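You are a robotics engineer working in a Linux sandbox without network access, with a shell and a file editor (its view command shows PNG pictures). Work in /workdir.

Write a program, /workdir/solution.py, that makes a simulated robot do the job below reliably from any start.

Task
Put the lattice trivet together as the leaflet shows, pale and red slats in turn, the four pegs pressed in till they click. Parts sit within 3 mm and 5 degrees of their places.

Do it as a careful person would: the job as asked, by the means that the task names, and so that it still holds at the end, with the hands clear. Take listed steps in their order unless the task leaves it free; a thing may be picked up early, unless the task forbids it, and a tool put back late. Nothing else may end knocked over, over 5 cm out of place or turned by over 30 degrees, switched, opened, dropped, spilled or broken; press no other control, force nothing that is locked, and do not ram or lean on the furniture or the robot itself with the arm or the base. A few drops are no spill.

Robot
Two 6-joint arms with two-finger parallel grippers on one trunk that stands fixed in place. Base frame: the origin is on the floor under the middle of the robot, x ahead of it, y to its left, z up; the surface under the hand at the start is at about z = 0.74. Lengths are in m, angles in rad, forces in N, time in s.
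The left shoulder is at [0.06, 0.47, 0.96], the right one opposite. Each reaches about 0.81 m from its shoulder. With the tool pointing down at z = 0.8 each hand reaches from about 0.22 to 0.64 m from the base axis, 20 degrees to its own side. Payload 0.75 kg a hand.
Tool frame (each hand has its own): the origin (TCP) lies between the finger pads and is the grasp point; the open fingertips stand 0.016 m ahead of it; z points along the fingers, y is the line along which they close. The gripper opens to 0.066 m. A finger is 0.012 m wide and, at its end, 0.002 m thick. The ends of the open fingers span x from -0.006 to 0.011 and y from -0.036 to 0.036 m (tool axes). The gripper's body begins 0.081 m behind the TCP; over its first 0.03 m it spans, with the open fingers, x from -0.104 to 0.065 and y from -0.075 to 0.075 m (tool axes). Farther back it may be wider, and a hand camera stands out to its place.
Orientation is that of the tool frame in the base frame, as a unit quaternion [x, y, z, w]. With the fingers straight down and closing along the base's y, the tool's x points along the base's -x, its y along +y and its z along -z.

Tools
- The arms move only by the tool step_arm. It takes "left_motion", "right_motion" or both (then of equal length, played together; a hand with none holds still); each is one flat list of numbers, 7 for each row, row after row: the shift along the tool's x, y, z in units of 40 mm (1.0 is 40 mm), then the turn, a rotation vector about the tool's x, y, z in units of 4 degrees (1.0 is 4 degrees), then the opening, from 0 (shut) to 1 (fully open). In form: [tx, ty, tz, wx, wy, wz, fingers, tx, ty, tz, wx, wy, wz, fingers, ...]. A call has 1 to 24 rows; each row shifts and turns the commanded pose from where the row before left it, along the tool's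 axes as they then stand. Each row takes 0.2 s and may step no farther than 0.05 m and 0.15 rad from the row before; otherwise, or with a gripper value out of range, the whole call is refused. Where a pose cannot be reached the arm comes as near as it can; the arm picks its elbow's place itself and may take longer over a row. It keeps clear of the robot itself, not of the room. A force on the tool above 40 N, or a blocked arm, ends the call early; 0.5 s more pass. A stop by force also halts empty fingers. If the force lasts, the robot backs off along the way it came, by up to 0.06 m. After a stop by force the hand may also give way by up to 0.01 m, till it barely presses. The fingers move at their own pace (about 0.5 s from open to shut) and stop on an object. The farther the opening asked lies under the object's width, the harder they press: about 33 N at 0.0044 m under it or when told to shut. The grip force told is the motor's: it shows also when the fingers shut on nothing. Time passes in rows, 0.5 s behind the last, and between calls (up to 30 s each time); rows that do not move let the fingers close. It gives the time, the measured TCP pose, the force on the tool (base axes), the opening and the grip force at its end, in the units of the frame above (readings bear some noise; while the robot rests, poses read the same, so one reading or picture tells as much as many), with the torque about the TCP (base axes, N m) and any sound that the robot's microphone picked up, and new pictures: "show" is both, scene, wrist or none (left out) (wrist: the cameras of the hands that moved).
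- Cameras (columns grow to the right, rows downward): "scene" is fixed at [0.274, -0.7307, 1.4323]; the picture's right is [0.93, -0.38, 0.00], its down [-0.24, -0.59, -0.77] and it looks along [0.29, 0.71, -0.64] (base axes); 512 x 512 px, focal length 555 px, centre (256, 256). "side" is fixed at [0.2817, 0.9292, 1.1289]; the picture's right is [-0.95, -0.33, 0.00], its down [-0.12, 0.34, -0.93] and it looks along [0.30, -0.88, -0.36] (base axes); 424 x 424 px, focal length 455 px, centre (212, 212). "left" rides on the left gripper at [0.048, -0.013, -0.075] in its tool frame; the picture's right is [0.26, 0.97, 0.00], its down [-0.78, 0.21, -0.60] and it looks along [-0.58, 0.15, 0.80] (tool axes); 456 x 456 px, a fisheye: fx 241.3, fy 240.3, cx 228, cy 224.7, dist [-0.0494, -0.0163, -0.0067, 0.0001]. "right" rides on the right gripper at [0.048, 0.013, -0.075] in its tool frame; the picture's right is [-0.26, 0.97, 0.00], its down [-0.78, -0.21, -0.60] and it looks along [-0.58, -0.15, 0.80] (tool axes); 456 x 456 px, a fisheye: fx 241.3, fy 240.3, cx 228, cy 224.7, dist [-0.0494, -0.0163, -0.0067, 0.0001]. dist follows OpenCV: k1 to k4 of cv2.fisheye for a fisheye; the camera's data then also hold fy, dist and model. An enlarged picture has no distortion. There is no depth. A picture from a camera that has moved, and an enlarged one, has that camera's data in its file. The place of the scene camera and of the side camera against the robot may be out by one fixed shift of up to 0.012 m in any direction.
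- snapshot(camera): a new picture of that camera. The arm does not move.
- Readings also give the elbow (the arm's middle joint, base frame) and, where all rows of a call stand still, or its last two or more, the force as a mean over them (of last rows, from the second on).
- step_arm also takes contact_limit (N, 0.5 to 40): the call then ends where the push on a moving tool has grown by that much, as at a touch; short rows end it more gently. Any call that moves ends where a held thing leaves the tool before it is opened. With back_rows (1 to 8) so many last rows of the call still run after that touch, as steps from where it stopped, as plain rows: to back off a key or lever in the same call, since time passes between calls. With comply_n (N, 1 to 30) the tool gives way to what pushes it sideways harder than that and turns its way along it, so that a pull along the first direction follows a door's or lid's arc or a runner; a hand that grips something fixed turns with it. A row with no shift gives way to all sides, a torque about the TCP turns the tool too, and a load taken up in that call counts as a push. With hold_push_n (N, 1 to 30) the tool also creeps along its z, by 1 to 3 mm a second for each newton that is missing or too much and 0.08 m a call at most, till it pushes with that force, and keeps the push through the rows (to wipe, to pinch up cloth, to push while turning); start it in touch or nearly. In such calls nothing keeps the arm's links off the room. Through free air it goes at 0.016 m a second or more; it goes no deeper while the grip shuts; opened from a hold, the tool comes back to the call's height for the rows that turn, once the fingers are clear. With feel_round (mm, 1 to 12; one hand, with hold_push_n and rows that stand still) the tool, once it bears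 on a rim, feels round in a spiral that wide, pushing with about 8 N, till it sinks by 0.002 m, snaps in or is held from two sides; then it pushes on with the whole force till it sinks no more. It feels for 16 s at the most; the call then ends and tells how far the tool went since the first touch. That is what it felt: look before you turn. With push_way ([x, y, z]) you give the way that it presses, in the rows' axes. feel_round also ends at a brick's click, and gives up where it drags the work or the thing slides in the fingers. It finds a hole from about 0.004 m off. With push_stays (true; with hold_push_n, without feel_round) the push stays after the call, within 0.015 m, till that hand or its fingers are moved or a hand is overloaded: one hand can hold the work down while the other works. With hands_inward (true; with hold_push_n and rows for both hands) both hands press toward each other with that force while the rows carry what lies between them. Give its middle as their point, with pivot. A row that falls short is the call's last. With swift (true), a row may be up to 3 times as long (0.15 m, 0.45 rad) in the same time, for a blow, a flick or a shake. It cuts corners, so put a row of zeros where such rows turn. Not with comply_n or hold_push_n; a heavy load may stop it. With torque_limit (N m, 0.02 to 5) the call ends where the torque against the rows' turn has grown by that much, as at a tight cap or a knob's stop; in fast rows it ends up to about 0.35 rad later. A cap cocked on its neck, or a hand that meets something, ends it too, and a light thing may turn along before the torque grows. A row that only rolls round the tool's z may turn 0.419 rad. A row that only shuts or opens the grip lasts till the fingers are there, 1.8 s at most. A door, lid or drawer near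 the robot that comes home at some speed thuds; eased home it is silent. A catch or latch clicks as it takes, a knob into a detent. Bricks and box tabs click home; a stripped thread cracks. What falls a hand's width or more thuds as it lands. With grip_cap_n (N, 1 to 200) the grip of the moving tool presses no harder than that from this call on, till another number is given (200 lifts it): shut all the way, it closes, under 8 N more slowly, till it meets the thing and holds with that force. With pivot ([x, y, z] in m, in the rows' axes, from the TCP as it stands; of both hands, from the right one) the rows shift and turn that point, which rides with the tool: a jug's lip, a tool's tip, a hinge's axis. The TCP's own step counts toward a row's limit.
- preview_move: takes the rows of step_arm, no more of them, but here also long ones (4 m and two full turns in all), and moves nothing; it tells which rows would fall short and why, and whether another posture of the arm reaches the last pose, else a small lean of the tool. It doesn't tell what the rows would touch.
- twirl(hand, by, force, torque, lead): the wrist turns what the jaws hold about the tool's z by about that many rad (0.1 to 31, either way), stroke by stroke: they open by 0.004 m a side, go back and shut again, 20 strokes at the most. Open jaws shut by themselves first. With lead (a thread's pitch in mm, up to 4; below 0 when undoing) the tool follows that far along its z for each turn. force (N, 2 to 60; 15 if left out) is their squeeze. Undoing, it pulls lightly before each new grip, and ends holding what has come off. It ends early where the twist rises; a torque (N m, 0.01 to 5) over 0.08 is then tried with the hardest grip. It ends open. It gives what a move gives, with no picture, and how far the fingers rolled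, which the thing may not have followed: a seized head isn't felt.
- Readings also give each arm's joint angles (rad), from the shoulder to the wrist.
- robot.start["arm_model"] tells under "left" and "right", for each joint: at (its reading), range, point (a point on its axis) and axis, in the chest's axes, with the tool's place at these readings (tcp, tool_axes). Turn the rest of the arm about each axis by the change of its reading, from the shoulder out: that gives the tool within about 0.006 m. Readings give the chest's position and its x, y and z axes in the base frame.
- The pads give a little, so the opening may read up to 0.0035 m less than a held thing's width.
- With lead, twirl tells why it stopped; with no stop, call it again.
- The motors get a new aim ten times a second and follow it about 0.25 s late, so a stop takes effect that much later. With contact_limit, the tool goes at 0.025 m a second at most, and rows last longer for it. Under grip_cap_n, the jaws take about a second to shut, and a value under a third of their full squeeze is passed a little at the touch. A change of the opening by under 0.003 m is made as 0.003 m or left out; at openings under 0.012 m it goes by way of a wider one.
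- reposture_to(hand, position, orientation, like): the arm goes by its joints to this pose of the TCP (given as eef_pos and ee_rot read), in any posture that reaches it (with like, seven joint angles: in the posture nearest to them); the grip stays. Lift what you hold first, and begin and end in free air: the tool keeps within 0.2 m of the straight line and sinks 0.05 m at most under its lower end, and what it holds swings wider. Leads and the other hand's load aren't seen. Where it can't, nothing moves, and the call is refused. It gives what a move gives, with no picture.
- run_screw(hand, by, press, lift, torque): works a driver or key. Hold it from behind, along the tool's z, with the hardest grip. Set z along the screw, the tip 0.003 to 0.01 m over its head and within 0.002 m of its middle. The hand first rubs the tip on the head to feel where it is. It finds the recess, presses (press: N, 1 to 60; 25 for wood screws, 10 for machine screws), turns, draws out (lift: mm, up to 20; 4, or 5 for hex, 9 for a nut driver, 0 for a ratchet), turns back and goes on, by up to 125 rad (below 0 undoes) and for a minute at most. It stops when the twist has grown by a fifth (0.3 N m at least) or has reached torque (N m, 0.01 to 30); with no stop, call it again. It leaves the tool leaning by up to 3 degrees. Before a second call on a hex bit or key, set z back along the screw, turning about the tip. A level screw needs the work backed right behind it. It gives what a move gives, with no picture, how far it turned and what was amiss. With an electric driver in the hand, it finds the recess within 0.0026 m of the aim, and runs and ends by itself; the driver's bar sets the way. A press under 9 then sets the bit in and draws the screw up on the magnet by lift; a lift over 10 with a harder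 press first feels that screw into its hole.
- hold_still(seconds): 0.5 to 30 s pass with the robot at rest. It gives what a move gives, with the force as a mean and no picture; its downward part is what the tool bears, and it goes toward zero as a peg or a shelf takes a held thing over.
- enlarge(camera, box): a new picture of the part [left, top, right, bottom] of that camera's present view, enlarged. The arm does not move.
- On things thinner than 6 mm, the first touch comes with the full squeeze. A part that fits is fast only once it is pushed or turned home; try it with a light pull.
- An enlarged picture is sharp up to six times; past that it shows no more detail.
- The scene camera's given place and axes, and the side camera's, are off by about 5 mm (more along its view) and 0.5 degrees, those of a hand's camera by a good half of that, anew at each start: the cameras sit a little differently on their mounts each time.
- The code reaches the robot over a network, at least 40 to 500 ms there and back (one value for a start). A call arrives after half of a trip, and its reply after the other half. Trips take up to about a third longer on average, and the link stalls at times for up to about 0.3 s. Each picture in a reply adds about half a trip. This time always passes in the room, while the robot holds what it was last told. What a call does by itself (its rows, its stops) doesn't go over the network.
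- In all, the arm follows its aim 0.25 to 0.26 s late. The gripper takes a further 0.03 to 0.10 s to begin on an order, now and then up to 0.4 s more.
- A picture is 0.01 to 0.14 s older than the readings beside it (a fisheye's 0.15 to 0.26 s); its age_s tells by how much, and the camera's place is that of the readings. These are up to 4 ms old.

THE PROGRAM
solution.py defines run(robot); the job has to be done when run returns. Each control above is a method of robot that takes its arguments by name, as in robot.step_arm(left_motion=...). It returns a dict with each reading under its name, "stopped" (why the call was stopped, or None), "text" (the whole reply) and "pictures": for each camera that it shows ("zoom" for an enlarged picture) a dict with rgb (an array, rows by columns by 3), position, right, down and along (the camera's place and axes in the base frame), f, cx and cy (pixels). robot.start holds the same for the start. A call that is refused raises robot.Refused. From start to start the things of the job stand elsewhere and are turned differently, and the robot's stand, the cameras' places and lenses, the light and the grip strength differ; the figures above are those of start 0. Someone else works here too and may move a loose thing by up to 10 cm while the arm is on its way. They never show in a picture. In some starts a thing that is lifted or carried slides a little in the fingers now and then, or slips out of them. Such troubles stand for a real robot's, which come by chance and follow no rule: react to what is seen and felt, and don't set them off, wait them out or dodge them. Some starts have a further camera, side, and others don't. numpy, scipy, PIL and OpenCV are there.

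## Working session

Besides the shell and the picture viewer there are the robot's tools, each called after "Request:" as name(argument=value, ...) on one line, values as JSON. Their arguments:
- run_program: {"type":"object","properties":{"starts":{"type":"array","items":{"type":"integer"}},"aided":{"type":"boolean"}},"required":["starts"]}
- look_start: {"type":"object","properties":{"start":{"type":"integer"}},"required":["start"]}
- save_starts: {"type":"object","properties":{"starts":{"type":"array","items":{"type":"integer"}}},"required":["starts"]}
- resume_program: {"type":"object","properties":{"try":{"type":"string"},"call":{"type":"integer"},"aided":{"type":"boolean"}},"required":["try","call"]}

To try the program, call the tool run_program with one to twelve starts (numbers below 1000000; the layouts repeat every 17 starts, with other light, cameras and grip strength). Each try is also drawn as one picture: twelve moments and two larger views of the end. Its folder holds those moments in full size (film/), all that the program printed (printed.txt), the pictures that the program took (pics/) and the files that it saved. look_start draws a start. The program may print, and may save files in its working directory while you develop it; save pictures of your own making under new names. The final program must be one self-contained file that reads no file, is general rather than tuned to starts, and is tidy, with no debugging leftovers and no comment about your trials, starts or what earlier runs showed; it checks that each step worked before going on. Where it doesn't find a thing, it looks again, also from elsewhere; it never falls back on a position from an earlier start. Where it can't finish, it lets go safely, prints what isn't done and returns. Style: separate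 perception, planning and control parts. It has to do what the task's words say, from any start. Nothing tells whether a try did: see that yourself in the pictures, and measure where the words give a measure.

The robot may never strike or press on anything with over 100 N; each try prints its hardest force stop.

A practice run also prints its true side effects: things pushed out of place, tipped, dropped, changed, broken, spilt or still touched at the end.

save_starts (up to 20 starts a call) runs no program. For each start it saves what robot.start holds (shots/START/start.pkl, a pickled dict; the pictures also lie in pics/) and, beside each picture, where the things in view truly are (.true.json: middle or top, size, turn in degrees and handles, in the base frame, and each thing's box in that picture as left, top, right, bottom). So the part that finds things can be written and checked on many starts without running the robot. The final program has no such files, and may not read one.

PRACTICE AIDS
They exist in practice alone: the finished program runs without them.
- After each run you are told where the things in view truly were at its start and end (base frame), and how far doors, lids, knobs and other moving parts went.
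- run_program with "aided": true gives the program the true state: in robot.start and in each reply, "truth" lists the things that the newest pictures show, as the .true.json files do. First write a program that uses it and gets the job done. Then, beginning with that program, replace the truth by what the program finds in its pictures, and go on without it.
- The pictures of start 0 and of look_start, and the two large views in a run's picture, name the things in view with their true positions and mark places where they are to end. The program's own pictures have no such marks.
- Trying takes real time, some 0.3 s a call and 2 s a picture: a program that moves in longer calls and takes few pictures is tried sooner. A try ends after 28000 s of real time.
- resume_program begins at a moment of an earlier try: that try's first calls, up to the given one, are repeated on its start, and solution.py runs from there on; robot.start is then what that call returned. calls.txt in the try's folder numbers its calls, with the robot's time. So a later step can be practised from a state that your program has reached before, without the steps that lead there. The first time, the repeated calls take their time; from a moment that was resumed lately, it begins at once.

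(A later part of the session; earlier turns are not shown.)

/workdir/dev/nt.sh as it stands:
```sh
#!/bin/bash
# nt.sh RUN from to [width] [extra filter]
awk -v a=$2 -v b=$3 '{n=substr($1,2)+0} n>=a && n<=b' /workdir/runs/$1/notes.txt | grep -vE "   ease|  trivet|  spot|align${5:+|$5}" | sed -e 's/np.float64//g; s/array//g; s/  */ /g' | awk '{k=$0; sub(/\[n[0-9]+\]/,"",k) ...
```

View /workdir/runs/045_start36/film.png

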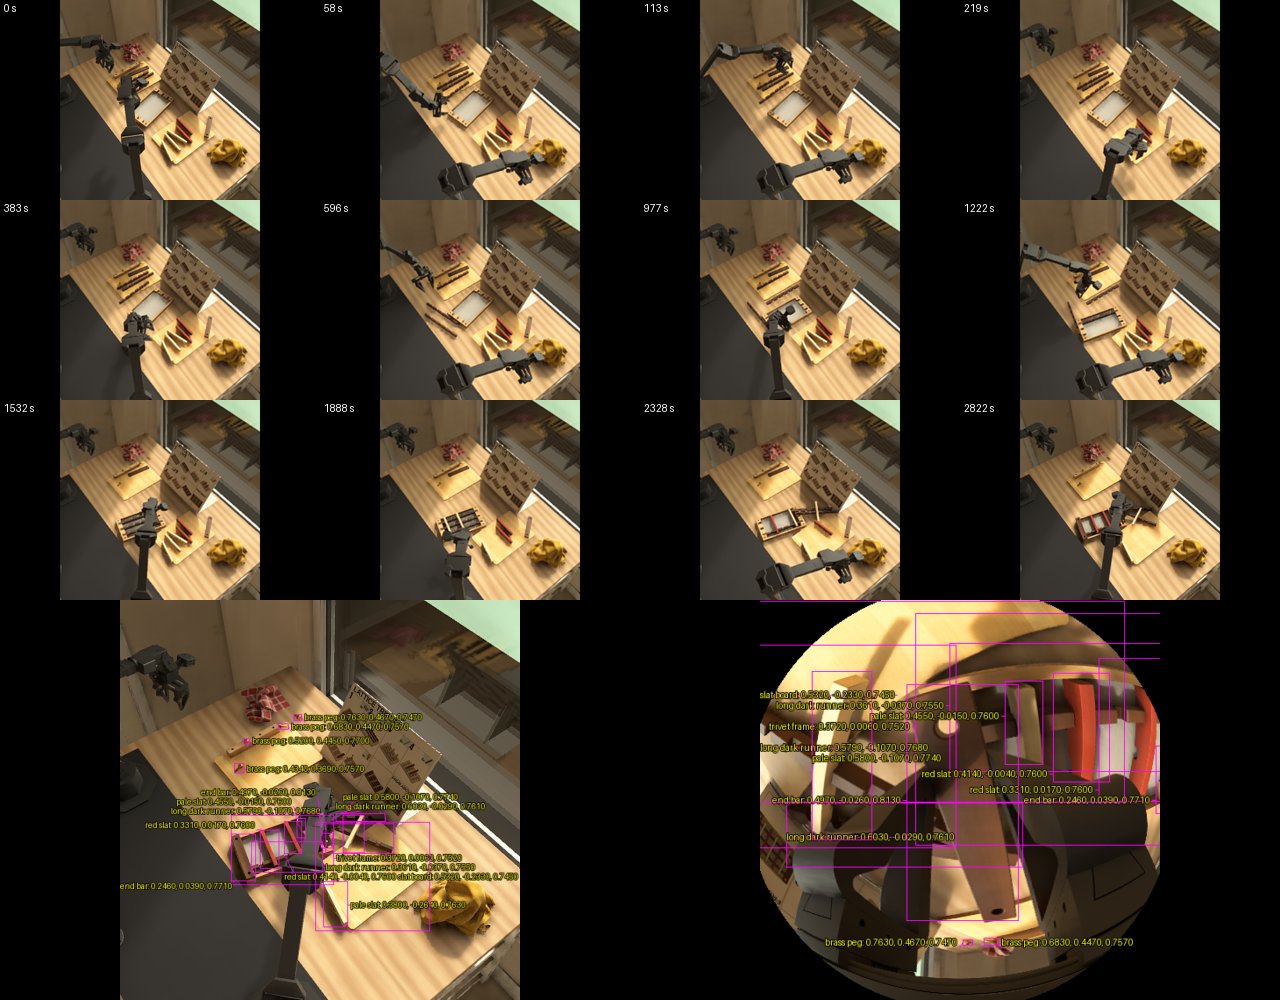

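```bash
cd /workdir; sed -n 50,475p src/p2_picture.py
```

```text
    places = np.resize(np.float32(pixels - 0.5), (count // width + 1, width, 2))
    return cv2.remap(image, places, None, interpolation).reshape(-1, *image.shape[2:])[:count].reshape(
        pixels.shape[:-1] + image.shape[2:])


# How much a pixel looks like each material, as weights of its log red, green and blue.
CUES = {
    "grey": (-1.0, 0.0, 1.0),
    "dark": (0.8, -1.9, 0.75),
    "red": (1.0, -1.6, 0.5),
    "pale": (-1.7, 1.0, 0.95),
    "brass": (0.2, 0.9, -1.15),
    "wood": (-0.3, 1.3, -1.0),
}


def cue_of(colours, material):
    return colours @ np.float32(CUES[material])


class Picture:
    """A hand camera's picture. Its pose follows the arm's latest calibration."""

    def __init__(self, arm, data, calibrated=True):
        self.arm, self.joints, self.lens = arm, arm.joints, Lens(data)
        self.data, self.rgb, self.offset = data, data["rgb"], pose()
        self.light = cv2.GaussianBlur((self.rgb.astype(np.float32) / 255) ** 2.2, (0, 0), 0.7)
        self.log = np.log(cv2.GaussianBlur(self.rgb.astype(np.float32), (0, 0), 0.7) + 12)
        margin = self.lens.focal[0] * (0.017 if calibrated else 0.06)
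        self.usable = self.lens.open_pixels(arm.mount, arm.gap, margin).astype(np.uint8)

    @property
    def pose(self):
        return self.offset @ self.arm.kinematics.tool(self.joints) @ self.arm.mount

    def align(self, seen, where):
        """Corrects the picture's pose so that a thing seen in it lies at a given pose."""
        self.offset = where @ inverse(seen.pose) @ self.offset

    def edginess(self):
        """How strong an edge runs near each pixel, for eight directions of its normal."""
        down, right = np.gradient(self.log, axis=(0, 1))
        maps = []
        for angle in np.arange(8) * np.pi / 8:
            slope = norm(right * np.float32(np.cos(angle)) + down * np.float32(np.sin(angle))) * self.usable
            slope = cv2.dilate(slope / (slope + 0.08), np.ones((3, 3)))
            maps.append(cv2.GaussianBlur(slope, (0, 0), 1) - 0.5 * cv2.GaussianBlur(slope, (0, 0), 6))
        return np.array(maps, np.float16)

    def cue(self, material, pixels):
        return cue_of(sample(self.log, pixels), material)

    def pixels(self, points):
        return self.lens.project(apply(inverse(self.pose), points))

    def shows(self, points, around=()):
        """Which points lie in the picture, and not behind these things."""
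        seen, eye = sample(self.usable, self.pixels(points), cv2.INTER_NEAREST) > 0, self.pose[None, :3, 3]
        for thing in around:
            back, grown = inverse(thing.pose), thing.shape.boxes + np.array([[-4e-4], [4e-4]])
            seen &= first_hit(apply(back, eye)[0], apply(back, points), grown) > 1
        return seen


# =============================================================================
# Perception: fitting a shape's edges
# =============================================================================

class EdgeSamples:
    """The edges of a shape that a picture should show, and where it does show them."""

    def __init__(self, picture, shape, where, around):
        self.picture, self.shape, self.material = picture, shape, shape.material
        self.to_camera = inverse(picture.pose) @ where
        self.eye = eye = inverse(self.to_camera)[:3, 3]
        edges = shape.edges_from(eye)
        facing = [((eye - edges[:, :3]) * edges[:, i:i + 3]).sum(1) >= 0 for i in (6, 9)]
        edges = edges[np.where(edges[:, 12] > 0, facing[0] | facing[1], facing[0] & facing[1])]
        edges = edges[first_hit(eye, edges[:, :3], shape.boxes + np.array([[3e-4], [-3e-4]])) > 1]
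        self.whole_length = edges[:, 13].sum()
        seen = picture.shows(apply(where, edges[:, :3]), around)
        self.points, tangents, self.lengths = edges[seen, :3], edges[seen, 3:6], edges[seen, 13]
        self.spans = self.project(self.points[:, None] + np.outer(self.lengths, (-0.9, 0.9))[..., None] * tangents[:, None])
        across = np.cross(tangents, unit(eye - self.points))
        self.lengths = self.lengths * norm(across)
        self.across = across = unit(across)
        self.pixels = self.project(self.points)
        along = unit(self.project(self.points + 1e-4 * tangents) - self.pixels)
        moved = (self.project(self.points + 1e-4 * across) - self.pixels) / 1e-4
        normals = moved - along * (moved * along).sum(1)[:, None]
        self.normals, self.scales = unit(normals), norm(normals)
        self.jacobian = np.c_[np.cross(self.points, across), across] * self.scales[:, None]
        sides = [shape.covers(eye, self.points + way * 8e-4 * across) for way in (1, -1)]
        self.polarity = sides[0].astype(int) - sides[1]

    def project(self, points):
        return self.picture.lens.project(apply(self.to_camera, points))

    def slope(self, lines):
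        light = sample(self.picture.light, lines)
        return 0.4 * norm(np.gradient(light, axis=1) / (light.mean(1, keepdims=True) + 0.01))

    def search(self, width, by_material):
        """Offset and strength of the picture's edge near each sample."""
        step = max(0.5, width / 5)
        offsets = np.arange(-int(3 * width / step) - 3, int(3 * width / step) + 4) * step
        lines = self.pixels[:, None] + offsets[None, :, None] * self.normals[:, None]
        if by_material:
            slope = np.gradient(self.picture.cue(self.material, lines), axis=1)
            slope = np.maximum(slope * self.polarity[:, None], 0)
        else:
            slope = self.slope(lines)
        slope = slope / step * sample(self.picture.usable, lines, cv2.INTER_NEAREST)
        weights = (slope * np.exp(-0.25 * (offsets / width) ** 2)) ** 4
        return (weights @ offsets) / (weights.sum(1) + 1e-30), weights.max(1) ** 0.25

    def contrast(self):
        """How much more the shape's side of each sample looks like its material."""
        steps = np.array([-2.2, 2.2])[None, :, None] * self.normals[:, None]
        cue = self.picture.cue(self.material, self.pixels[:, None] + steps)
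        return (cue[:, 1] - cue[:, 0]) * self.polarity

    def purity(self):
        """How free the shape's side of each sample is of edges that aren't the shape's own."""
        inside = self.points[:, None] + np.outer(self.polarity, np.linspace(0, 0.009, 28))[..., None] * self.across[:, None]
        covered = self.shape.covers(self.eye, inside.reshape(-1, 3)).reshape(inside.shape[:2])
        slope, weights = self.foreign_slope(inside)
        return 1 / (1 + ((slope * covered * (weights > 0)).max(1) / 0.06) ** 4 * (self.shape is not PEG))

    def foreign_slope(self, lines):
        """The picture's slope along lines on the shape, and its pixels per point away from the shape's own edges."""
        foreign, pixels = self.picture.usable.copy(), self.project(lines)
        cv2.polylines(foreign, np.round(self.spans - 0.5).astype(np.int32), False, 0, 5)
        steps = np.maximum(norm(np.gradient(pixels, axis=1)), 0.3)
        return self.slope(pixels) / steps, steps * sample(foreign, pixels, cv2.INTER_NEAREST)

    def directions(self):
        """Which of eight directions each sample's normal has, and weights that favour the rare ones."""
        directions = np.round(np.arctan2(*self.normals.T[::-1]) * 8 / np.pi).astype(int) % 8
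        return directions, np.bincount(directions)[directions] ** -0.5


def agreement(edges, poses):
    """Where edge samples show at each of many poses near their own, and how strong an edge runs there."""
    picture, some = edges.picture, np.s_[::1 + len(edges.points) // 200]
    pixels = picture.lens.project(apply(inverse(picture.pose) @ poses, edges.points[some]))
    columns, rows = np.moveaxis(np.clip(pixels, 0, picture.lens.size - 1).astype(int), -1, 0)
    return pixels, np.float32(picture.edginess[edges.directions()[0][some], rows, columns]), some


def likely_poses(picture, guess, poses, count, around=()):
    """Those of many poses near a guess whose edges agree best with a picture, and differ."""
    edges = EdgeSamples(picture, guess.shape, guess.pose, around)
    pixels, strengths, some = agreement(edges, poses)
    scores, chosen = strengths @ edges.directions()[1][some], []
    while len(chosen) < count and len(edges.points):
        best = np.argmax(scores)
        chosen.append(poses[best])
        scores[norm(pixels - pixels[best]).max(1) < 5] = -np.inf
    return chosen


def best_pose(pictures, guess, poses, around=()):
    """The one of many poses near a guess at which the most edge shows in all pictures, and how much."""
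    scores = np.zeros(len(poses))
    for picture in pictures:
        edges = EdgeSamples(picture, guess.shape, guess.pose, around)
        _, strengths, some = agreement(edges, poses)
        scores += (strengths - 0.1) @ edges.lengths[some] * some.step
    return scores.max(), poses[np.argmax(scores)]


def widths_from(pixels):
    """Ever narrower search widths for a first guess that may be this far off."""
    return list(np.geomspace(max(pixels, 2), 1.7, int(4 * np.log(max(pixels, 2) / 1.7)) + 2)) + [1.4, 1.2, 1.2]


def fit_edges(pictures, guess, pixels, spread, around=(), axes=np.eye(3), by_material=True):
    """Fits a thing to pictures; spread is the guess's doubt in turn and shift along axes."""
    shape, where = guess.shape, guess.pose
    into_axes = np.kron(np.eye(2), axes.T @ where[:3, :3]) / np.asarray(spread)[:, None]
    prior = into_axes.T @ into_axes
    for width in widths_from(pixels):
        information, pull = prior.copy(), prior @ twist_of(inverse(where) @ guess.pose)
        found = []
        for picture in pictures:
            edges = EdgeSamples(picture, shape, where, around)
            if len(edges.points) > 5:
                offsets, strengths = edges.search(width, by_material and width > 1.5)
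                found.append((edges, offsets, np.minimum(strengths / 0.05, 1)))
        if not found:
            return Thing(shape, guess.pose, 0)
        jacobian = np.vstack([edges.jacobian for edges, _, _ in found])
        offsets, strengths = [np.concatenate([item[i] for item in found]) for i in (1, 2)]
        step = np.zeros(6)
        for robustness in (1.5, 0.6, 0.35):
            misses = offsets - jacobian @ step
            weighted = jacobian.T * strengths / (1 + (misses / (robustness * width)) ** 2) / (0.8 * width) ** 2
            step = np.linalg.solve(information + weighted @ jacobian, pull + weighted @ offsets)
        where = where @ nudge(step)
    matches = strengths * np.exp(-(misses / 0.8) ** 2)
    lengths = np.concatenate([edges.lengths for edges, _, _ in found])
    outline = np.concatenate([edges.polarity != 0 for edges, _, _ in found]) * lengths
    contrast = np.concatenate([np.clip(edges.contrast() / 0.12, 0, 1) for edges, _, _ in found])
    thing = Thing(shape, where, outline @ (np.sqrt(matches) * contrast) / (outline.sum() + 1e-9))
    thing.evidence = lengths @ (matches - 0.35)
    weights = np.concatenate([edges.directions()[1] for edges, _, _ in found])
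    thing.match = weights @ (matches * np.concatenate([edges.purity() for edges, _, _ in found])) / weights.sum()
    thing.seen = max(edges.lengths.sum() / edges.whole_length for edges, _, _ in found)
    thing.information = weighted @ jacobian
    return thing


# =============================================================================
# Perception: finding things on the table
# =============================================================================

FAIR_MATCH, SURE_MATCH = 0.42, 0.5
LEVEL_SPREAD = (1e-4, 1e-4, 0.02, 0.004, 0.004, 1e-5)
MAP_CORNER, MAP_CELL, MAP_SHAPE = np.array([0.10, -0.70]), 0.002, (400, 700)


def map_points(heights):
    points = np.empty(MAP_SHAPE + (3,), np.float32)
    rows, columns = np.indices(MAP_SHAPE, sparse=True)
    points[..., 0], points[..., 1] = MAP_CORNER[0] + rows * MAP_CELL, MAP_CORNER[1] + columns * MAP_CELL
    points[..., 2] = heights
    return points


def from_above(pictures, heights):
    """The pictures' log colours at these heights over the map, less their median, and where they hold."""
    points = map_points(heights)
    total, count = np.zeros(MAP_SHAPE + (3,), np.float32), np.zeros(MAP_SHAPE, np.float32)
    for picture in pictures:
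        steepness = unit(np.float32(picture.pose[:3, 3]) - points)[..., 2]
        cells = np.nonzero(steepness > 0.45)
        pixels = picture.pixels(points[cells])
        weights = sample(picture.usable, pixels, cv2.INTER_NEAREST) * (steepness[cells] - 0.45) ** 2
        if weights.any():
            colours = sample(picture.log, pixels)
            total[cells] += (colours - np.median(colours[weights > 0][::9], 0)) * weights[:, None]
            count[cells] += weights
    return total / (count[..., None] + 1e-9), np.float32(count > 0.005)


def stencil(rectangles, border, yaw, reach):
    """Kernels for an outline of rectangles (middle x, half length, half width): its rim, and its border on each side."""
    rows, columns = (np.indices((2 * reach + 1,) * 2) - reach) * MAP_CELL
    local = np.dstack([rows, columns]) @ turn(yaw * Z)[:2, :2]
    inside = np.array([np.subtract(halves, np.abs(local - (x, 0))) for x, *halves in rectangles])
    core, whole, grown = [np.clip((inside + more * border) / MAP_CELL + 0.5, 0, 1).prod(-1).max(0) for more in (-2, 0, 1)]
    kernels = [whole - core, (grown - whole) * (local[..., 1] > 0), (grown - whole) * (local[..., 1] < 0)]
    return [np.float32(kernel / kernel.sum()) for kernel in kernels]


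def peaks(scores, least, count, apart):
    """The cells of the best scores that lie apart from each other."""
    best = (scores > least) & (scores == cv2.dilate(scores, np.ones((2 * int(apart / MAP_CELL) + 1,) * 2)))
    return sorted(map(tuple, np.argwhere(best)), key=lambda cell: -scores[cell])[:count]


def find_outline(cue, holds, outlines, border, yaws, least, count, apart):
    """Places (x, y, yaw) where one of some outlines, each made of rectangles, stands out from its border on the map."""
    reach = int(max(np.hypot(abs(x) + a + border, b + border) for x, a, b in np.vstack(outlines)) / MAP_CELL) + 1
    rows, columns = np.nonzero(holds)
    if not len(rows):
        return []
    window = np.s_[rows.min():rows.max() + 1, columns.min():columns.max() + 1]
    layers = np.dstack([cue * holds, holds])[window]
    scores, headings = np.zeros((2,) + layers.shape[:2], np.float32)
    for rectangles, yaw in itertools.product(outlines, yaws):
        totals = np.array([cv2.filter2D(layers, -1, kernel, borderType=cv2.BORDER_CONSTANT)
                           for kernel in stencil(rectangles, border, yaw, reach)])
        (rim, left, right), shares = totals[..., 0] / np.maximum(totals[..., 1], 0.05), totals[..., 1]
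        beside = (left * shares[1] + right * shares[2]) / np.maximum(shares[1] + shares[2], 0.05)
        uneven = 0.4 * np.abs(left - right) * np.minimum(shares[1], shares[2])
        score = (rim - beside - uneven) * np.clip(1.4 * np.minimum(shares[0], shares[1:].mean(0)) - 0.3, 0, 1)
        headings[score > scores], scores = yaw, np.maximum(scores, score)
    corner = MAP_CORNER + np.array([rows.min(), columns.min()]) * MAP_CELL
    return [(*(corner + np.array(cell) * MAP_CELL), headings[cell]) for cell in peaks(scores, least, count, apart)]


def find_frame(picture, heading, steps):
    """The frame with the parts of these steps, anywhere in one picture and the way round nearer to heading; or None."""
    yaws, reds = heading + np.arange(-15, 15) * 6 * DEG, [STEPS[step][1] for step in steps if STEPS[step][0] is RED_SLAT]
    colours, holds = from_above([picture], TABLE + 0.012)
    places = find_outline(cue_of(colours, "grey"), holds, [[(0, *FRAME.INNER)]], 0.016, yaws, 0.03, 3, 0.04)
    if reds:
        colours, holds = from_above([picture], TABLE + 0.032)
        stripes = [(place[0, 3], *RED_SLAT.size[1::-1] / 2) for place in reds]
        places = find_outline(cue_of(colours, "red"), holds, [stripes], 0.012, yaws, 0.03, 3, 0.02) + places
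    found = []
    for x, y, yaw in places:
        frame = Thing(FRAME, flat_pose(x, y, TABLE + FRAME_HEIGHT, yaw))
        for pixels in (14, 4):
            if steps:
                frame = track_trivet(picture, frame.pose, steps)
            else:
                frame = fit_edges([picture], frame, pixels, (0.06,) * 3 + (0.02,) * 3)
        if frame.seen > 0.3 and (frame.match > SURE_MATCH if steps else frame.score > 0.6):
            found.append(frame)
            if frame.match > 0.6:
                break
    return max(found, key=lambda frame: frame.evidence, default=None)


def plainness(pictures, part, around):
    """How free a bar's faces are of edges that cross them, as notches do where the part's pose has none."""
    shape, crossed, total = part.shape, 0, 1e-9
    (half, side, top), shares = shape.bounds[1], np.linspace(-0.6, 0.6, 4)
    ring = [(0, way * side, share * top) for way in (-1, 1) for share in shares]
    ring += [(0, share * side, way * top) for way in (-1, 1) for share in shares]
    lines = np.array(ring)[:, None] + np.outer(np.arange(2 * MM - half, half - 2 * MM, MM), X)
    points = lines.reshape(-1, 3)
    for picture in pictures * (shape is not PEG):
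        edges = EdgeSamples(picture, shape, part.pose, around)
        seen = np.abs(first_hit(edges.eye, points, shape.boxes) - 1) < 1e-3
        seen[seen] = picture.shows(apply(part.pose, points[seen]), around)
        slope, weights = edges.foreign_slope(lines)
        weights = weights * seen.reshape(weights.shape)
        crossed, total = crossed + (weights * slope ** 4 / (slope ** 4 + 0.07 ** 4)).sum(), total + weights.sum()
    return np.exp(-3 * max(crossed / total - 0.02, 0))


def fit_resting(picture, guess, around):
    """Fits a thing that is taken to rest as the guess does; a fit close by is preferred."""
    tilt = 0.04 if guess.shape is PEG else 0.01
    fits = [fit_edges([picture], guess, pixels, (tilt, tilt, 0.15, reach, reach, 0.0015), around)
            for pixels, reach in ((4, 0.003), (8, 0.006), (20, 0.015))]
    for part in fits:
        part.score *= plainness([picture], part, around)
    return max(fits, key=lambda part: merit(part) * part.seen * (1 - 10 * norm(part.position - guess.position)))


def fit_seated(pictures, shape, place, around):
    """Fits a part that should lie in a place, but may stand proud of it; an end bar may have slid."""
    pitch = 0.009 / shape.size[0] * (shape is not PEG)
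    starts = [place @ shift(rise * Z) @ spin(Y, way * pitch) for rise, way in ((0, 0), (0.0045, 1), (0.0045, -1), (0.009, 0))]
    if shape is END_BAR and pictures:
        x, y, yaw = combinations(*[np.arange(-5, 6) * 0.0015] * 2, np.arange(-7, 8) * 0.012)
        starts += likely_poses(pictures[-1], Thing(shape, place), place @ flat_pose(x, y, 0, yaw), 2, around)
    fits = [fit_edges(pictures, Thing(shape, start), 4, (0.02,) * 3 + (0.003,) * 3, around, by_material=False)
            for start in starts]
    return max(fits, key=lambda fit: fit.match + 0.05 * (fit is fits[0]))


def is_seated(part, place):
    """Whether a part is seen to lie in a place; an end bar may lie a little aside, as its pegs draw it in."""
    leeway = np.array([0.008, 0.008, 0.0045]) if part.shape is END_BAR else 0.0045
    return part.match > FAIR_MATCH and norm((part.points - apply(place, part.shape.points)) / leeway).max() < 1


HELD_SPREAD = (0.015, 0.1, 0.015, 0.004, 0.0005, 0.003)


def fit_held(pictures, guess, around=()):
    """Fits a thing that lies flat between the pads of the first picture's hand, and may have slid."""
    tool, grid = pictures[0].arm.tool, np.arange(-5, 6) * 0.0016
    x, z, pitch = combinations(grid, grid[1:-1], np.arange(-14, 15) * (0.06 if guess.shape is PEG else 0.016))
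    pad = tool @ shift(FINGERTIP - 0.006 * Z)
    poses = pad @ flat_pose(x, 0, z, 0) @ spin(Y, pitch) @ inverse(pad) @ guess.pose
    fits = [fit_edges(pictures, Thing(guess.shape, where), 2.5, HELD_SPREAD, around, tool[:3, :3], False)
            for where in [guess.pose] + likely_poses(pictures[-1], guess, poses, 4, around)]
    return max(fits, key=lambda fit: fit.match + 0.05 * (fit is fits[0]))


def fit_held_closely(close_up, guesses):
    """Refines guesses of a held thing in an enlarged picture."""
    axes = close_up.arm.tool[:3, :3]
    fits = [fit_edges([close_up], guess, pixels, HELD_SPREAD, (), axes, False) for guess in guesses for pixels in (4, 9)]
    return max(fits, key=lambda fit: fit.match)


def is_made_out(held):
    """Whether the fit of a held part is good enough to go by."""
    return held.match > (SURE_MATCH if held.shape is PEG else 0.4)


def find_hole(picture, guess, around):
    """Where an end bar's hole shows in the plane of the bar's top: a rim of steep shading in a plain face."""
    offsets = np.stack(combinations(*[np.arange(-100, 101) * 0.2 * MM] * 2, [0]), 1)
    points, distances = guess + offsets.reshape(201, 201, 3), norm(offsets).reshape(201, 201)
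    shown = np.float32(picture.shows(guess + offsets, around).reshape(201, 201))
    slope = np.hypot(*np.gradient(cv2.GaussianBlur(sample(picture.log, picture.pixels(points)).mean(2), (0, 0), 1)))
    steep = slope ** 2 / (slope ** 2 + max(0.018, 2 * np.median(slope)) ** 2)
    rings = [np.float32(np.abs(distances[60:-60, 60:-60] - HOLE_RIM - more * MM) < 0.75 * MM) for more in (-0.45, 1.05)]
    rim, face = [cv2.filter2D(steep * shown, -1, ring) / np.maximum(cv2.filter2D(shown, -1, ring), 0.6 * ring.sum())
                 for ring in rings]
    scores = (rim - face) * (distances < 0.012)
    note('hole', scores.max(), offsets[np.argmax(scores)] * 1000)
    return guess + offsets[np.argmax(scores)] if scores.max() > 0.22 else None


def find_peg_over_hole(close_ups, peg, hole, hand):
    """The pose of a held peg against a hole, from enlarged pictures that show both; or None."""
    views, weight, pull = {}, 0.02 * np.eye(3), np.zeros(3)
    for picture in close_ups:
        sight = hole - picture.pose[:3, 3]
        pixels = picture.lens.focal[0] / norm(sight) * MM
        fits = [fit_edges([picture], peg, doubt * pixels, (0.03,) * 3 + (0.002,) * 3, [hand], by_material=doubt > 2)
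                for doubt in (1.5, 4)]
        seen = max(fits, key=lambda fit: fit.match)
        found = find_hole(picture, hole, [seen, hand])
        note('over', picture.arm.side, [round(float(f.match), 2) for f in fits], seen.seen, (tip_of(seen.pose) - tip_of(peg.pose)) * 1000, picture=picture, things=[seen])
        if found is not None and seen.match > 0.4:
            across = np.eye(3) - np.outer(unit(sight), unit(sight))
            weight, pull = weight + across, pull + across @ (tip_of(seen.pose) - tip_of(peg.pose) + hole - found)
            views[picture] = tip_of(seen.pose)
    if not views:
        return None
    guess = Thing(PEG, shift(np.linalg.solve(weight, pull)) @ peg.pose)
    for picture, tip in views.items():
        picture.offset = shift(tip_of(guess.pose) - tip)
    return fit_edges(views, guess, 4, (0.03,) * 3 + (0.001,) * 3, [hand], by_material=False).pose


def track_trivet(picture, where, steps, around=()):
    """Fits the frame, with the parts of these steps in it, near where it was."""
    guess, grid = Thing(assembly(tuple(sorted(steps))), where), np.arange(-6, 7) * 0.002
    x, y, yaw = combinations(grid, grid, np.arange(-4, 5) * 0.014)
    spread = (0.004, 0.004, 0.02, 0.003, 0.003, 0.0015)
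    fits = [fit_edges([picture], Thing(guess.shape, start), 3, spread, around, by_material=False)
            for start in likely_poses(picture, guess, where @ flat_pose(x, y, 0, yaw), 2, around)]
    return max(fits, key=lambda fit: fit.match, default=guess)
```

```bash
cd /workdir; dev/nt.sh 045_start36 415 1300 150 "stage|sight|turned|gap|close_on|load|checkpoint|boards|pick |drags" | head -120; echo; grep -h "locate" runs/04[45]_*/notes.txt | sed -e 's/np.float64//g; s/array//g; s/[][(),]/ /g' | awk '{ if ($4=="None") print "None"; else printf "%.2f z%.0f\n", $8, $6}' | sort | awk '{printf "%s; ", $0}' | cut -c1-900
```

```text
#415 drag [ -2.1 -0. -11. -2.7 -0.2 1.4] [ 5.7 7.9 -6.6] None
#421 [n109] locate (([347.2, -13.2, 800.9]), (-14.694378224997546), (0.30801790337663454))
#444 calibrated [9 9 9 9 9 9 9 0 9 9 9 9 0 9 9] [0, 0, 0, 0, 0, 0, 0, 0, 0, 1, 1, 1, 1, 1, 1] [373.5 -3.9 765. ] -15.089
#444 PICK runner left [540.9 329.7 761.2] 0.053 0.012 0.012 6.264 [-19.2 -0. 11.2]
#455 fit runner 2 0.022 left 6.273
#459 [n113] frame 0.728 0.378 [ 0.1 0.4 -1.4 0. 0. 0.6]
#476 down 0.574 4.395 [-1.2 -0.4 2.5]
#488 [n118] seat 2 0.611 0.607 [-15.8 1.4 1. -0.6 -0.7 0.1]
#488 PICK runner left [318.4 140.6 747.2] 0.174 0.012 0.012 18.058 [-19.3 -0. 7.4]
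#491 TROUBLE the runner is not where it was 
#497 [n121] search [318.4 140.6 760. ] 0.050 [('runner', ([256., 143., 749.]), 0, 0.65, 0.59)]
#497 PICK runner left [256.3 143.2 749.2] 0.049 0.012 0.012 6.282 [-18.5 -0. 15.7]
#500 TROUBLE the runner is not where it was 
#506 [n124] search [256.3 143.2 760. ] 0.050 []
#512 [n126] search [256.3 143.2 760. ] 0.140 [('runner', ([258., 144., 749.]), 0, 0.58, 0.62)]
#550 [n139] survey
#550 [n140] locate (([373. , -3. , 764.9]), (-15.043451648619985), (0.8409756140827017))
#550 found [('red', 572, -197, 763, 0, 0.77), ('red', 531, -239, 763, 2, 0.64), ('end', 625, 381, 755, 1, 0.67), ('end', 695, -292, 754, 8, 0.55), ('p
#550 PICK runner left [256.4 143.8 751. ] 0.110 0.012 0.012 12.086 [22.7 -0. 18.3]
#560 fit runner 1 0.034 left 12.487
#565 [n144] frame 0.710 0.343 [ 1. 2.7 -0.5 -0.1 -1.6 -0.1]
#584 down 1.502 6.946 [-0.2 0.7 4.2]
#599 [n149] seat 1 0.696 0.685 [-4.3 4.9 2.5 -0.5 0.4 0.2]
#599 PICK runner left [524.8 188.6 746.8] 0.181 0.020 0.020 6.769 [24.2 -0. 10.7]
#610 handover 2.639 0.012
#616 [n154] offer 0.758 0.699 0.744 [16.9 3.4 0.4 -0.9 -0.6 -0.9]
#625 fit runner 0 0.019 right 11.517
#629 [n157] frame 0.745 0.368 [-9.2 -2.4 0.5 0.9 2.4 0.2]
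#644 down -0.222 7.828 [-0. 0.2 3.8]
#656 [n162] seat 0 0.663 0.630 [-7.6 2.4 1.4 0.1 0.1 -0.1]
#656 PICK pale slat right [ 440.1 -239.5 764.2] 0.119 0.012 0.012 0.269 [-20. -0. 16.]
#665 fit pale slat 3 0.002 right 1.280
#668 [n167] frame 0.669 0.454 [ 2.2 -1.6 2.2 -0.4 -0. -0.2]
#679 down -0.720 3.153 [-0.2 0.3 1.2]
#690 [n172] seat 3 0.824 0.767 [12.9 -2.4 1.3 0.4 0. -0.3]
#690 PICK pale slat right [ 485.2 -227.9 765.3] 0.121 0.012 0.012 0.992 [-20. -0. 16.]
#700 fit pale slat 4 0.003 right 1.672
#703 [n177] frame 0.677 0.512 [-0.2 -1. -2.5 -0.2 -0.3 -0. ]
#716 down 1.300 1.521 [0.1 0.8 1.4]
#726 [n182] seat 4 0.724 0.757 [13.7 -1.4 0.3 0.3 -0.2 -0.3]
#765 [n195] survey
#765 [n196] locate (([371.9, -2.2, 765.2]), (-14.954388465402417), (0.7445363514501913))
#765 found [('red', 572, -197, 763, 0, 0.77), ('red', 531, -239, 763, 2, 0.64), ('end', 625, 381, 755, 1, 0.67), ('end', 695, -292, 754, 8, 0.55), ('p
#772 [n197] search [ 298.7 -423.6 760. ] 0.045 []
#778 [n199] search [ 214.1 -144.7 760. ] 0.045 []
#816 [n212] survey
#816 [n213] locate (([371.5, -1. , 764.9]), (-15.11486583576592), (0.7908668947640412))
#816 found [('red', 572, -197, 763, 0, 0.77), ('red', 531, -239, 763, 2, 0.64), ('end', 625, 381, 755, 1, 0.67), ('end', 695, -292, 754, 8, 0.55), ('p
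#823 [n214] search [ 319.5 -314.1 760. ] 0.045 []
#829 [n216] search [ 224. -155. 760.] 0.045 []
#869 [n229] survey
#869 [n230] locate None
#869 [n231] locate (([455.2, -23.7, 765.1]), (-15.219768932399237), (0.5469515725236282))
#869 found [('red', 572, -197, 763, 0, 0.77), ('red', 531, -239, 763, 2, 0.64), ('end', 625, 381, 755, 1, 0.67), ('end', 695, -292, 754, 8, 0.55), ('p
#869 PICK pale slat right [289.7 19.6 761.5] 0.533 0.012 0.012 24.442 [-15. -0. 26.]
#879 fit pale slat 5 0.503 right 24.505
#882 [n235] frame 0.306 0.479 [ 1.4 -0.7 24.5 4.6 5.3 -1.6]
#886 [n236] locate (([373.9, -1.4, 764.7]), (-15.687729427719667), (0.5439875665879468))
#886 TROUBLE the frame has been moved 
#892 reply ['stopped in row 7 (right hand): touch']
#901 [n237] search [ 318.5 -179.6 760. ] 0.050 []
#909 [n239] search [ 318.5 -179.6 760. ] 0.140 []
#948 [n252] survey
#948 [n253] locate (([372.7, -1.2, 765.7]), (-15.506689015798761), (0.5864016686366541))
#948 found [('red', 572, -197, 763, 0, 0.77), ('red', 531, -239, 763, 2, 0.64), ('end', 625, 381, 755, 1, 0.67), ('end', 695, -292, 754, 8, 0.55), ('p
#948 PICK pale slat right [ 313.4 -179.6 760.8] 0.187 0.012 0.012 10.439 [-18.1 -0. 21.4]
#958 fit pale slat 5 0.015 right 14.872
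#961 [n257] frame 0.497 0.465 [ 1.4 4.7 2.5 0.3 1.9 -0.1]
#978 down -1.411 1.896 [-0.6 -0.2 0.2]
#988 [n262] seat 5 0.816 0.712 [ 0.9 30.5 10.4 -0.1 0.2 -1.9]
#988 PICK red slat right [ 531.7 -239.4 763.3] 0.130 0.012 0.012 2.666 [-20. -0. 16.]
#998 fit red slat 6 0.001 right 0.492
#1001 [n267] frame 0.582 0.479 [-6.5 -1.1 -2.1 -0.2 -0.2 0.4]
#1011 down 0.169 1.091 [ 0.1 -1.3 0.6]
#1022 [n272] seat 6 0.647 0.765 [ 6.7 24.4 -5.7 0. -0.5 -0.9]
#1022 PICK red slat right [ 572.6 -197.5 763.8] 0.260 0.012 0.012 11.455 [-18.1 -0. 21.4]
#1032 fit red slat 7 0.014 right 11.666
#1035 [n277] frame 0.575 0.500 [ 0.4 1.4 -2.6 0.5 -0.3 0.2]
#1048 down -2.199 3.790 [-0.9 -0.1 0.8]
#1058 [n282] seat 7 0.773 0.776 [19.4 15.2 7.8 -0.2 0.3 -0.2]
#1058 PICK end bar left [625.7 381.6 755.5] 0.419 0.028 0.028 6.157 [-21.1 -0. 15.5]
#1068 fit end bar 8 0.262 left 6.256
#1071 [n287] frame 0.556 0.414 [-6.5 -1. -2.5 -0.3 -1.3 -1.9]
#1076 down -1.703 1.765 [ 3.5 -1.2 0. ]
#1085 [n289] seat 8 0.580 0.863 [ 19.4 -14.5 5.2 -0.8 -2.3 0.6]
#1085 PICK end bar right [ 695.1 -292.3 754.5] 0.813 0.028 0.028 25.040 [42. -0. 37.6]
#1095 fit end bar 9 0.307 right 27.469
#1098 [n294] frame 0.530 0.574 [ 3.1 -8.7 -0.3 0.1 0.3 0.8]
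#1103 down -5.053 40.492 [ 0.9 0.1 17.7]
#1105 fit end bar 9 0.239 right 12.955
#1108 [n298] frame 0.498 0.570 [-2.7 4.4 -1.7 0. -0.2 0.7]
#1113 down -4.663 39.253 [ 1.1 -0.3 17.3]
#1115 fit end bar 9 1.337 right 0.185
#1118 [n302] frame 0.580 0.500 [ 1.9 1.1 -0.6 0. 0.3 0.1]
#1123 down -5.228 39.103 [ 0.7 -2.6 16.9]
#1125 TROUBLE the end bar does not go into its place 
#1138 [n305] search [ 499.4 -320.5 760. ] 0.050 [('end bar', ([ 495., -322., 755.]), 0, 0.79, 0.51)]
#1138 PICK end bar right [ 495.2 -322.2 754.8] 0.415 0.028 0.028 17.249 [24.2 -0. 21. ]
#1147 fit end bar 9 0.276 right 16.643
#1150 [n310] frame 0.520 0.503 [ 3.5 -0.9 1. 0.1 -0.1 0.2]
#1155 down -5.749 37.982 [ 3.1 0.6 16.1]
#1157 fit end bar 9 2.331 right 3.634
#1160 [n314] frame 0.517 0.507 [-1. 1.6 -0.9 0.1 0.5 0.2]
#1165 down -5.975 35.909 [ 1.8 -0.7 15. ]
#1167 fit end bar 9 inf right 8.670
#1167 TROUBLE the end bar does not go into its place 
#1180 [n317] search [ 499.7 -320.3 760. ] 0.050 [('end bar', ([ 496., -321., 758.]), 1, 0.85, 0.58)]
#1180 PICK end bar right [ 495.5 -321.2 758. ] 0.482 0.028 0.028 24.295 [ 0.9 -0. 13.7]
#1189 fit end bar 9 0.175 right 23.197
#1192 [n322] frame 0.509 0.440 [ 2.3 -2.1 3.5 -0.1 -0.2 -0.4]
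#1197 down -1.519 33.952 [ 4.1 4.9 16.2]
#1200 fit end bar 9 1.436 right 12.874
#1203 [n326] frame 0.502 0.462 [ 1.3 1.7 -1.3 0.5 -0.1 0.4]
#1208 down -1.582 31.050 [ 3.1 5.1 14.7]
#1210 fit end bar 9 inf right 3.579
#1210 TROUBLE the end bar does not go into its place 
#1223 [n329] search [ 499.2 -320.5 760. ] 0.050 [('end bar', ([ 499., -321., 758.]), 2, 0.85, 0.59)]
#1262 [n342] survey
#1262 [n343] locate (([373.8, -1. , 765.7]), (-16.326283884963363), (0.5078718023352777))
#1262 found [('peg', 451, 363, 759, 78, 0.65), ('peg', 526, 436, 784, 1, 0.64), ('peg', 770, 441, 749, 81, 0.57), ('peg', 678, 441, 757, 77, 0.51), ('

0.31 z801; 0.44 z756; 0.48 z784; 0.50 z764; 0.51 z766; 0.51 z780; 0.51 z781; 0.54 z765; 0.55 z765; 0.58 z765; 0.59 z766; 0.60 z771; 0.61 z766; 0.62 z765; 0.64 z765; 0.65 z765; 0.65 z765; 0.65 z765; 0.65 z765; 0.65 z766; 0.65 z766; 0.65 z766; 0.65 z766; 0.66 z765; 0.66 z766; 0.67 z764; 0.67 z765; 0.67 z765; 0.67 z765; 0.67 z765; 0.67 z765; 0.67 z766; 0.68 z763; 0.68 z765; 0.69 z764; 0.69 z765; 0.69 z765; 0.69 z770; 0.70 z764; 0.70 z764; 0.70 z765; 0.71 z765; 0.71 z765; 0.71 z765; 0.71 z766; 0.72 z765; 0.72 z765; 0.72 z765; 0.72 z766; 0.73 z765; 0.73 z765; 0.73 z765; 0.73 z765; 0.73 z767; 0.74 z755; 0.74 z757; 0.74 z760; 0.74 z764; 0.74 z765; 0.74 z765; 0.74 z765; 0.74 z765; 0.74 z765; 0.74 z765; 0.74 z766; 0.74 z766; 0.75 z763; 0.75 z765; 0.75 z765; 0.75 z765; 0.75 z765; 0.75 z765; 0.75 z766; 0.75 z766; 0.75 z766; 0.77 z761; 0.77 z764; 0.77 z765; 0.77 z765; 0.77 z765; 0.77 z765; 0.77 z765
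```

```bash
cd /workdir; dev/nt.sh 045_start37 560 700 190 "stage|sight|turned|checkpoint|boards|drags" | tail -42; echo; dev/nt.sh 045_start41 0 1100 150 | grep -B5 "TROUBLE the fingers"; echo; dev/nt.sh 045_start40 0 1100 150 | grep -B5 "TROUBLE the fingers"; dev/nt.sh 045_start43 0 1400 150 | grep -B5 "TROUBLE the fingers"
```

```text
#561 [n123] load 0.761 0.461 [ 11.1 -28.3 6.6 1. 0.2 0.6] 0.011
#561 [n124] frame 0.713 0.469 [ 1.1 -2.1 1.2 -0.5 1.4 1.4]
#575 down -0.332 0.206 [ 0. 0.4 -0.1]
#587 [n129] seat 6 0.774 0.765 [-1.2 -3.4 -3.1 0.3 0. 0.3]
#587 PICK end bar left [548.9 333.9 753.8] 0.381 0.028 0.028 1.602 [-21.5 -0. 12.5]
#590 [n131] pick end bar 0.934 0.750 0.903 [ 1.7 4.3 -2.7 1.8 -0.6 1.8]
#593 close_on [ 0.4 0.6 -1.6 0.1 0. 0.5] None
#594 gap 0.027
#596 [n132] load 0.711 0.707 [ -1. -20.3 1.9 0.9 0. -0.3] 0.027
#596 fit end bar 8 0.323 left 0.857
#599 [n133] load 0.659 0.683 [ 4.2 2.4 0.7 -0.1 0.2 0.2] 0.027
#599 [n134] frame 0.683 0.363 [ 1.4 -1.5 -1.7 0.9 -2.3 -0.6]
#604 [n135] load 0.588 0.703 [ -1.3 -22.4 6.3 0.5 0.7 2. ] 0.027
#604 down -3.086 0.908 [ 0.2 0.6 -1.1]
#613 [n136] seat 8 0.687 0.893 [46. 6.6 -1.4 0.4 0.3 0.1]
#613 PICK end bar right [ 708. -334.2 753.7] 0.784 0.028 0.028 30.260 [21.2 -0. 25.6]
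#618 [n138] pick end bar 0.947 0.728 0.929 [-0.9 1.8 -5.7 2.1 -1.6 2.3]
#621 close_on [ 3.8 -0.9 6.9 0.4 -0.4 -0.5] None
#622 gap 0.027
#624 [n139] load 0.676 0.762 [-5. 8.3 1.5 -1.3 -0.2 0.2] 0.027
#624 fit end bar 9 0.262 right 29.292
#629 [n140] load 0.498 0.775 [-2.7 -1.4 -2.4 -0.6 -0.1 0.4] 0.027
#629 [n141] frame 0.717 0.462 [-0.2 0.5 1.7 -1. 1. 0.3]
#634 [n142] load 0.492 0.784 [-4.3 6.8 -4.5 -0.8 -0. 0.3] 0.027
#634 down 0.369 1.978 [2.1 0.4 1.2]
#643 [n143] seat 9 0.653 0.854 [60.3 -7.1 -6.9 1.1 -2.2 -0.8]
#650 [n145] search [368.8 380.4 760. ] 0.045 [('peg', ([370., 380., 749.]), 104, 0.85, 0.81)]
#650 PICK peg left [727.1 390.9 751. ] 2.188 0.018 0.025 30.314 [ 2.5 -0. 9. ]
#653 [n147] pick peg 0.521 0.550 0.595 [ 97.9 -10.6 -18.7 2.1 -0.8 6.2]
#657 close_on [ -3.8 -12.7 -5.6 -5.9 1.2 -4.4] None
#660 TROUBLE the fingers missed their hold 

#619 [n137] search [484.6 338.4 760. ] 0.045 [('peg', ([499., 340., 751.]), 78, 0.65, 0.69)]
#619 PICK peg left [499.1 340.4 751.2] 0.268 0.018 0.018 18.600 [ 2.5 -0. 9. ]
#622 [n139] pick peg 0.655 0.612 0.758 [-24.6 -13.5 3.7 0. -0.8 -1. ]
#625 reply ['stopped in row 10 (left hand): the force on the tool passed its limit at 43 N (the readings are from after the stop); the commanded pose 
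#625 close_on [ 23.1 16.9 13.3 -0.3 -1.2 -39.8] stopped in row 10 (left hand): the force on the tool passed its limit at 43 N (the readings are from a
#628 TROUBLE the fingers missed their hold 
--
#634 == checkpoint [10, 11, 12, 13] clock 1388 cpu 198
#640 [n142] search [546.1 345.2 760. ] 0.045 [('peg', ([546., 346., 752.]), 77, 0.66, 0.7)]
#640 PICK peg left [545.6 345.8 751.8] 0.913 0.018 0.018 22.101 [ 2.5 -0. 11. ]
#644 [n144] pick peg 0.528 0.504 0.827 [-96. 6.4 19.9 1.4 1.2 0.1]
#648 close_on [-16.7 9.3 -22.2 8.5 3.8 -4.7] None
#651 TROUBLE the fingers missed their hold 
--
#657 drags 0.470 0 False
#657 == checkpoint [10, 11, 12, 13] clock 1438 cpu 209
#657 PICK peg left [550.4 340.5 751.3] 1.199 0.018 0.018 23.683 [ 2.5 -0. 13. ]
#660 [n147] pick peg 0.738 0.702 0.760 [ 5.2 2.1 -0.8 0. -0.9 -0.4]
#664 close_on [ 7.4 -10.8 -20.1 -6.4 -1.8 -0.9] None
#667 TROUBLE the fingers missed their hold 
--
#711 == checkpoint [10, 11, 12, 13] clock 1533 cpu 240
#718 [n163] search [498.9 340.4 760. ] 0.045 [('peg', ([499., 340., 751.]), 78, 0.72, 0.82)]
#718 PICK peg left [499.3 340.4 751.2] 2.274 0.018 0.018 18.508 [ 2.5 -0. 9. ]
#721 [n165] pick peg 0.859 0.729 0.758 [-10. -11.7 1.3 0.1 -0.8 -1.1]
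#725 close_on [11.3 -3.7 1. -5.9 -4.7 -5. ] None
#728 TROUBLE the fingers missed their hold 

#661 [n151] search [515.1 396.3 760. ] 0.045 [('peg', ([516., 397., 784.]), 2, 0.7, 0.8)]
#661 PICK peg left [515.9 396.6 783.7] 0.892 0.018 0.018 2.873 [ 2.5 -0. 13. ]
#664 [n153] pick peg 0.839 0.735 0.428 [ -1.8 3.1 -19. -0.9 -0.5 -0.6]
#667 close_on [-0.5 8.7 3. 1.5 0.6 1.7] None
#668 gap 0.024
#671 TROUBLE the fingers missed their hold 
--
#761 [n169] search [591.2 368.5 760. ] 0.045 [('peg', ([591., 369., 760.]), 77, 0.82, 0.71)]
#761 PICK peg left [591.1 369.5 759.9] 3.020 0.037 0.037 8.905 [ 2.2 12.8 13.5]
#764 [n171] pick peg 0.901 0.824 0.813 [-24.3 24. 4.6 0.7 -1.2 0.4]
#767 close_on [ 1.8 1.4 -0.9 -0.9 -1.5 -0.5] None
#768 gap 0.010
#771 TROUBLE the fingers missed their hold 
#1226 [n261] search [772.3 387.3 760. ] 0.045 [('peg', ([781., 393., 753.]), 99, 0.64, 0.8)]
#1226 PICK peg left [781.4 392.7 752.5] 12.994 0.008 0.048 39.744 [-10.9 -0. 27.9]
#1229 [n263] pick peg 0.566 0.737 0.805 [13.7 2.4 1.8 0.8 1. -0.7]
#1232 close_on [-3.2 -0.9 -3.6 -0.8 -0.2 -0.8] None
#1233 gap 0.000
#1236 TROUBLE the fingers missed their hold 
```

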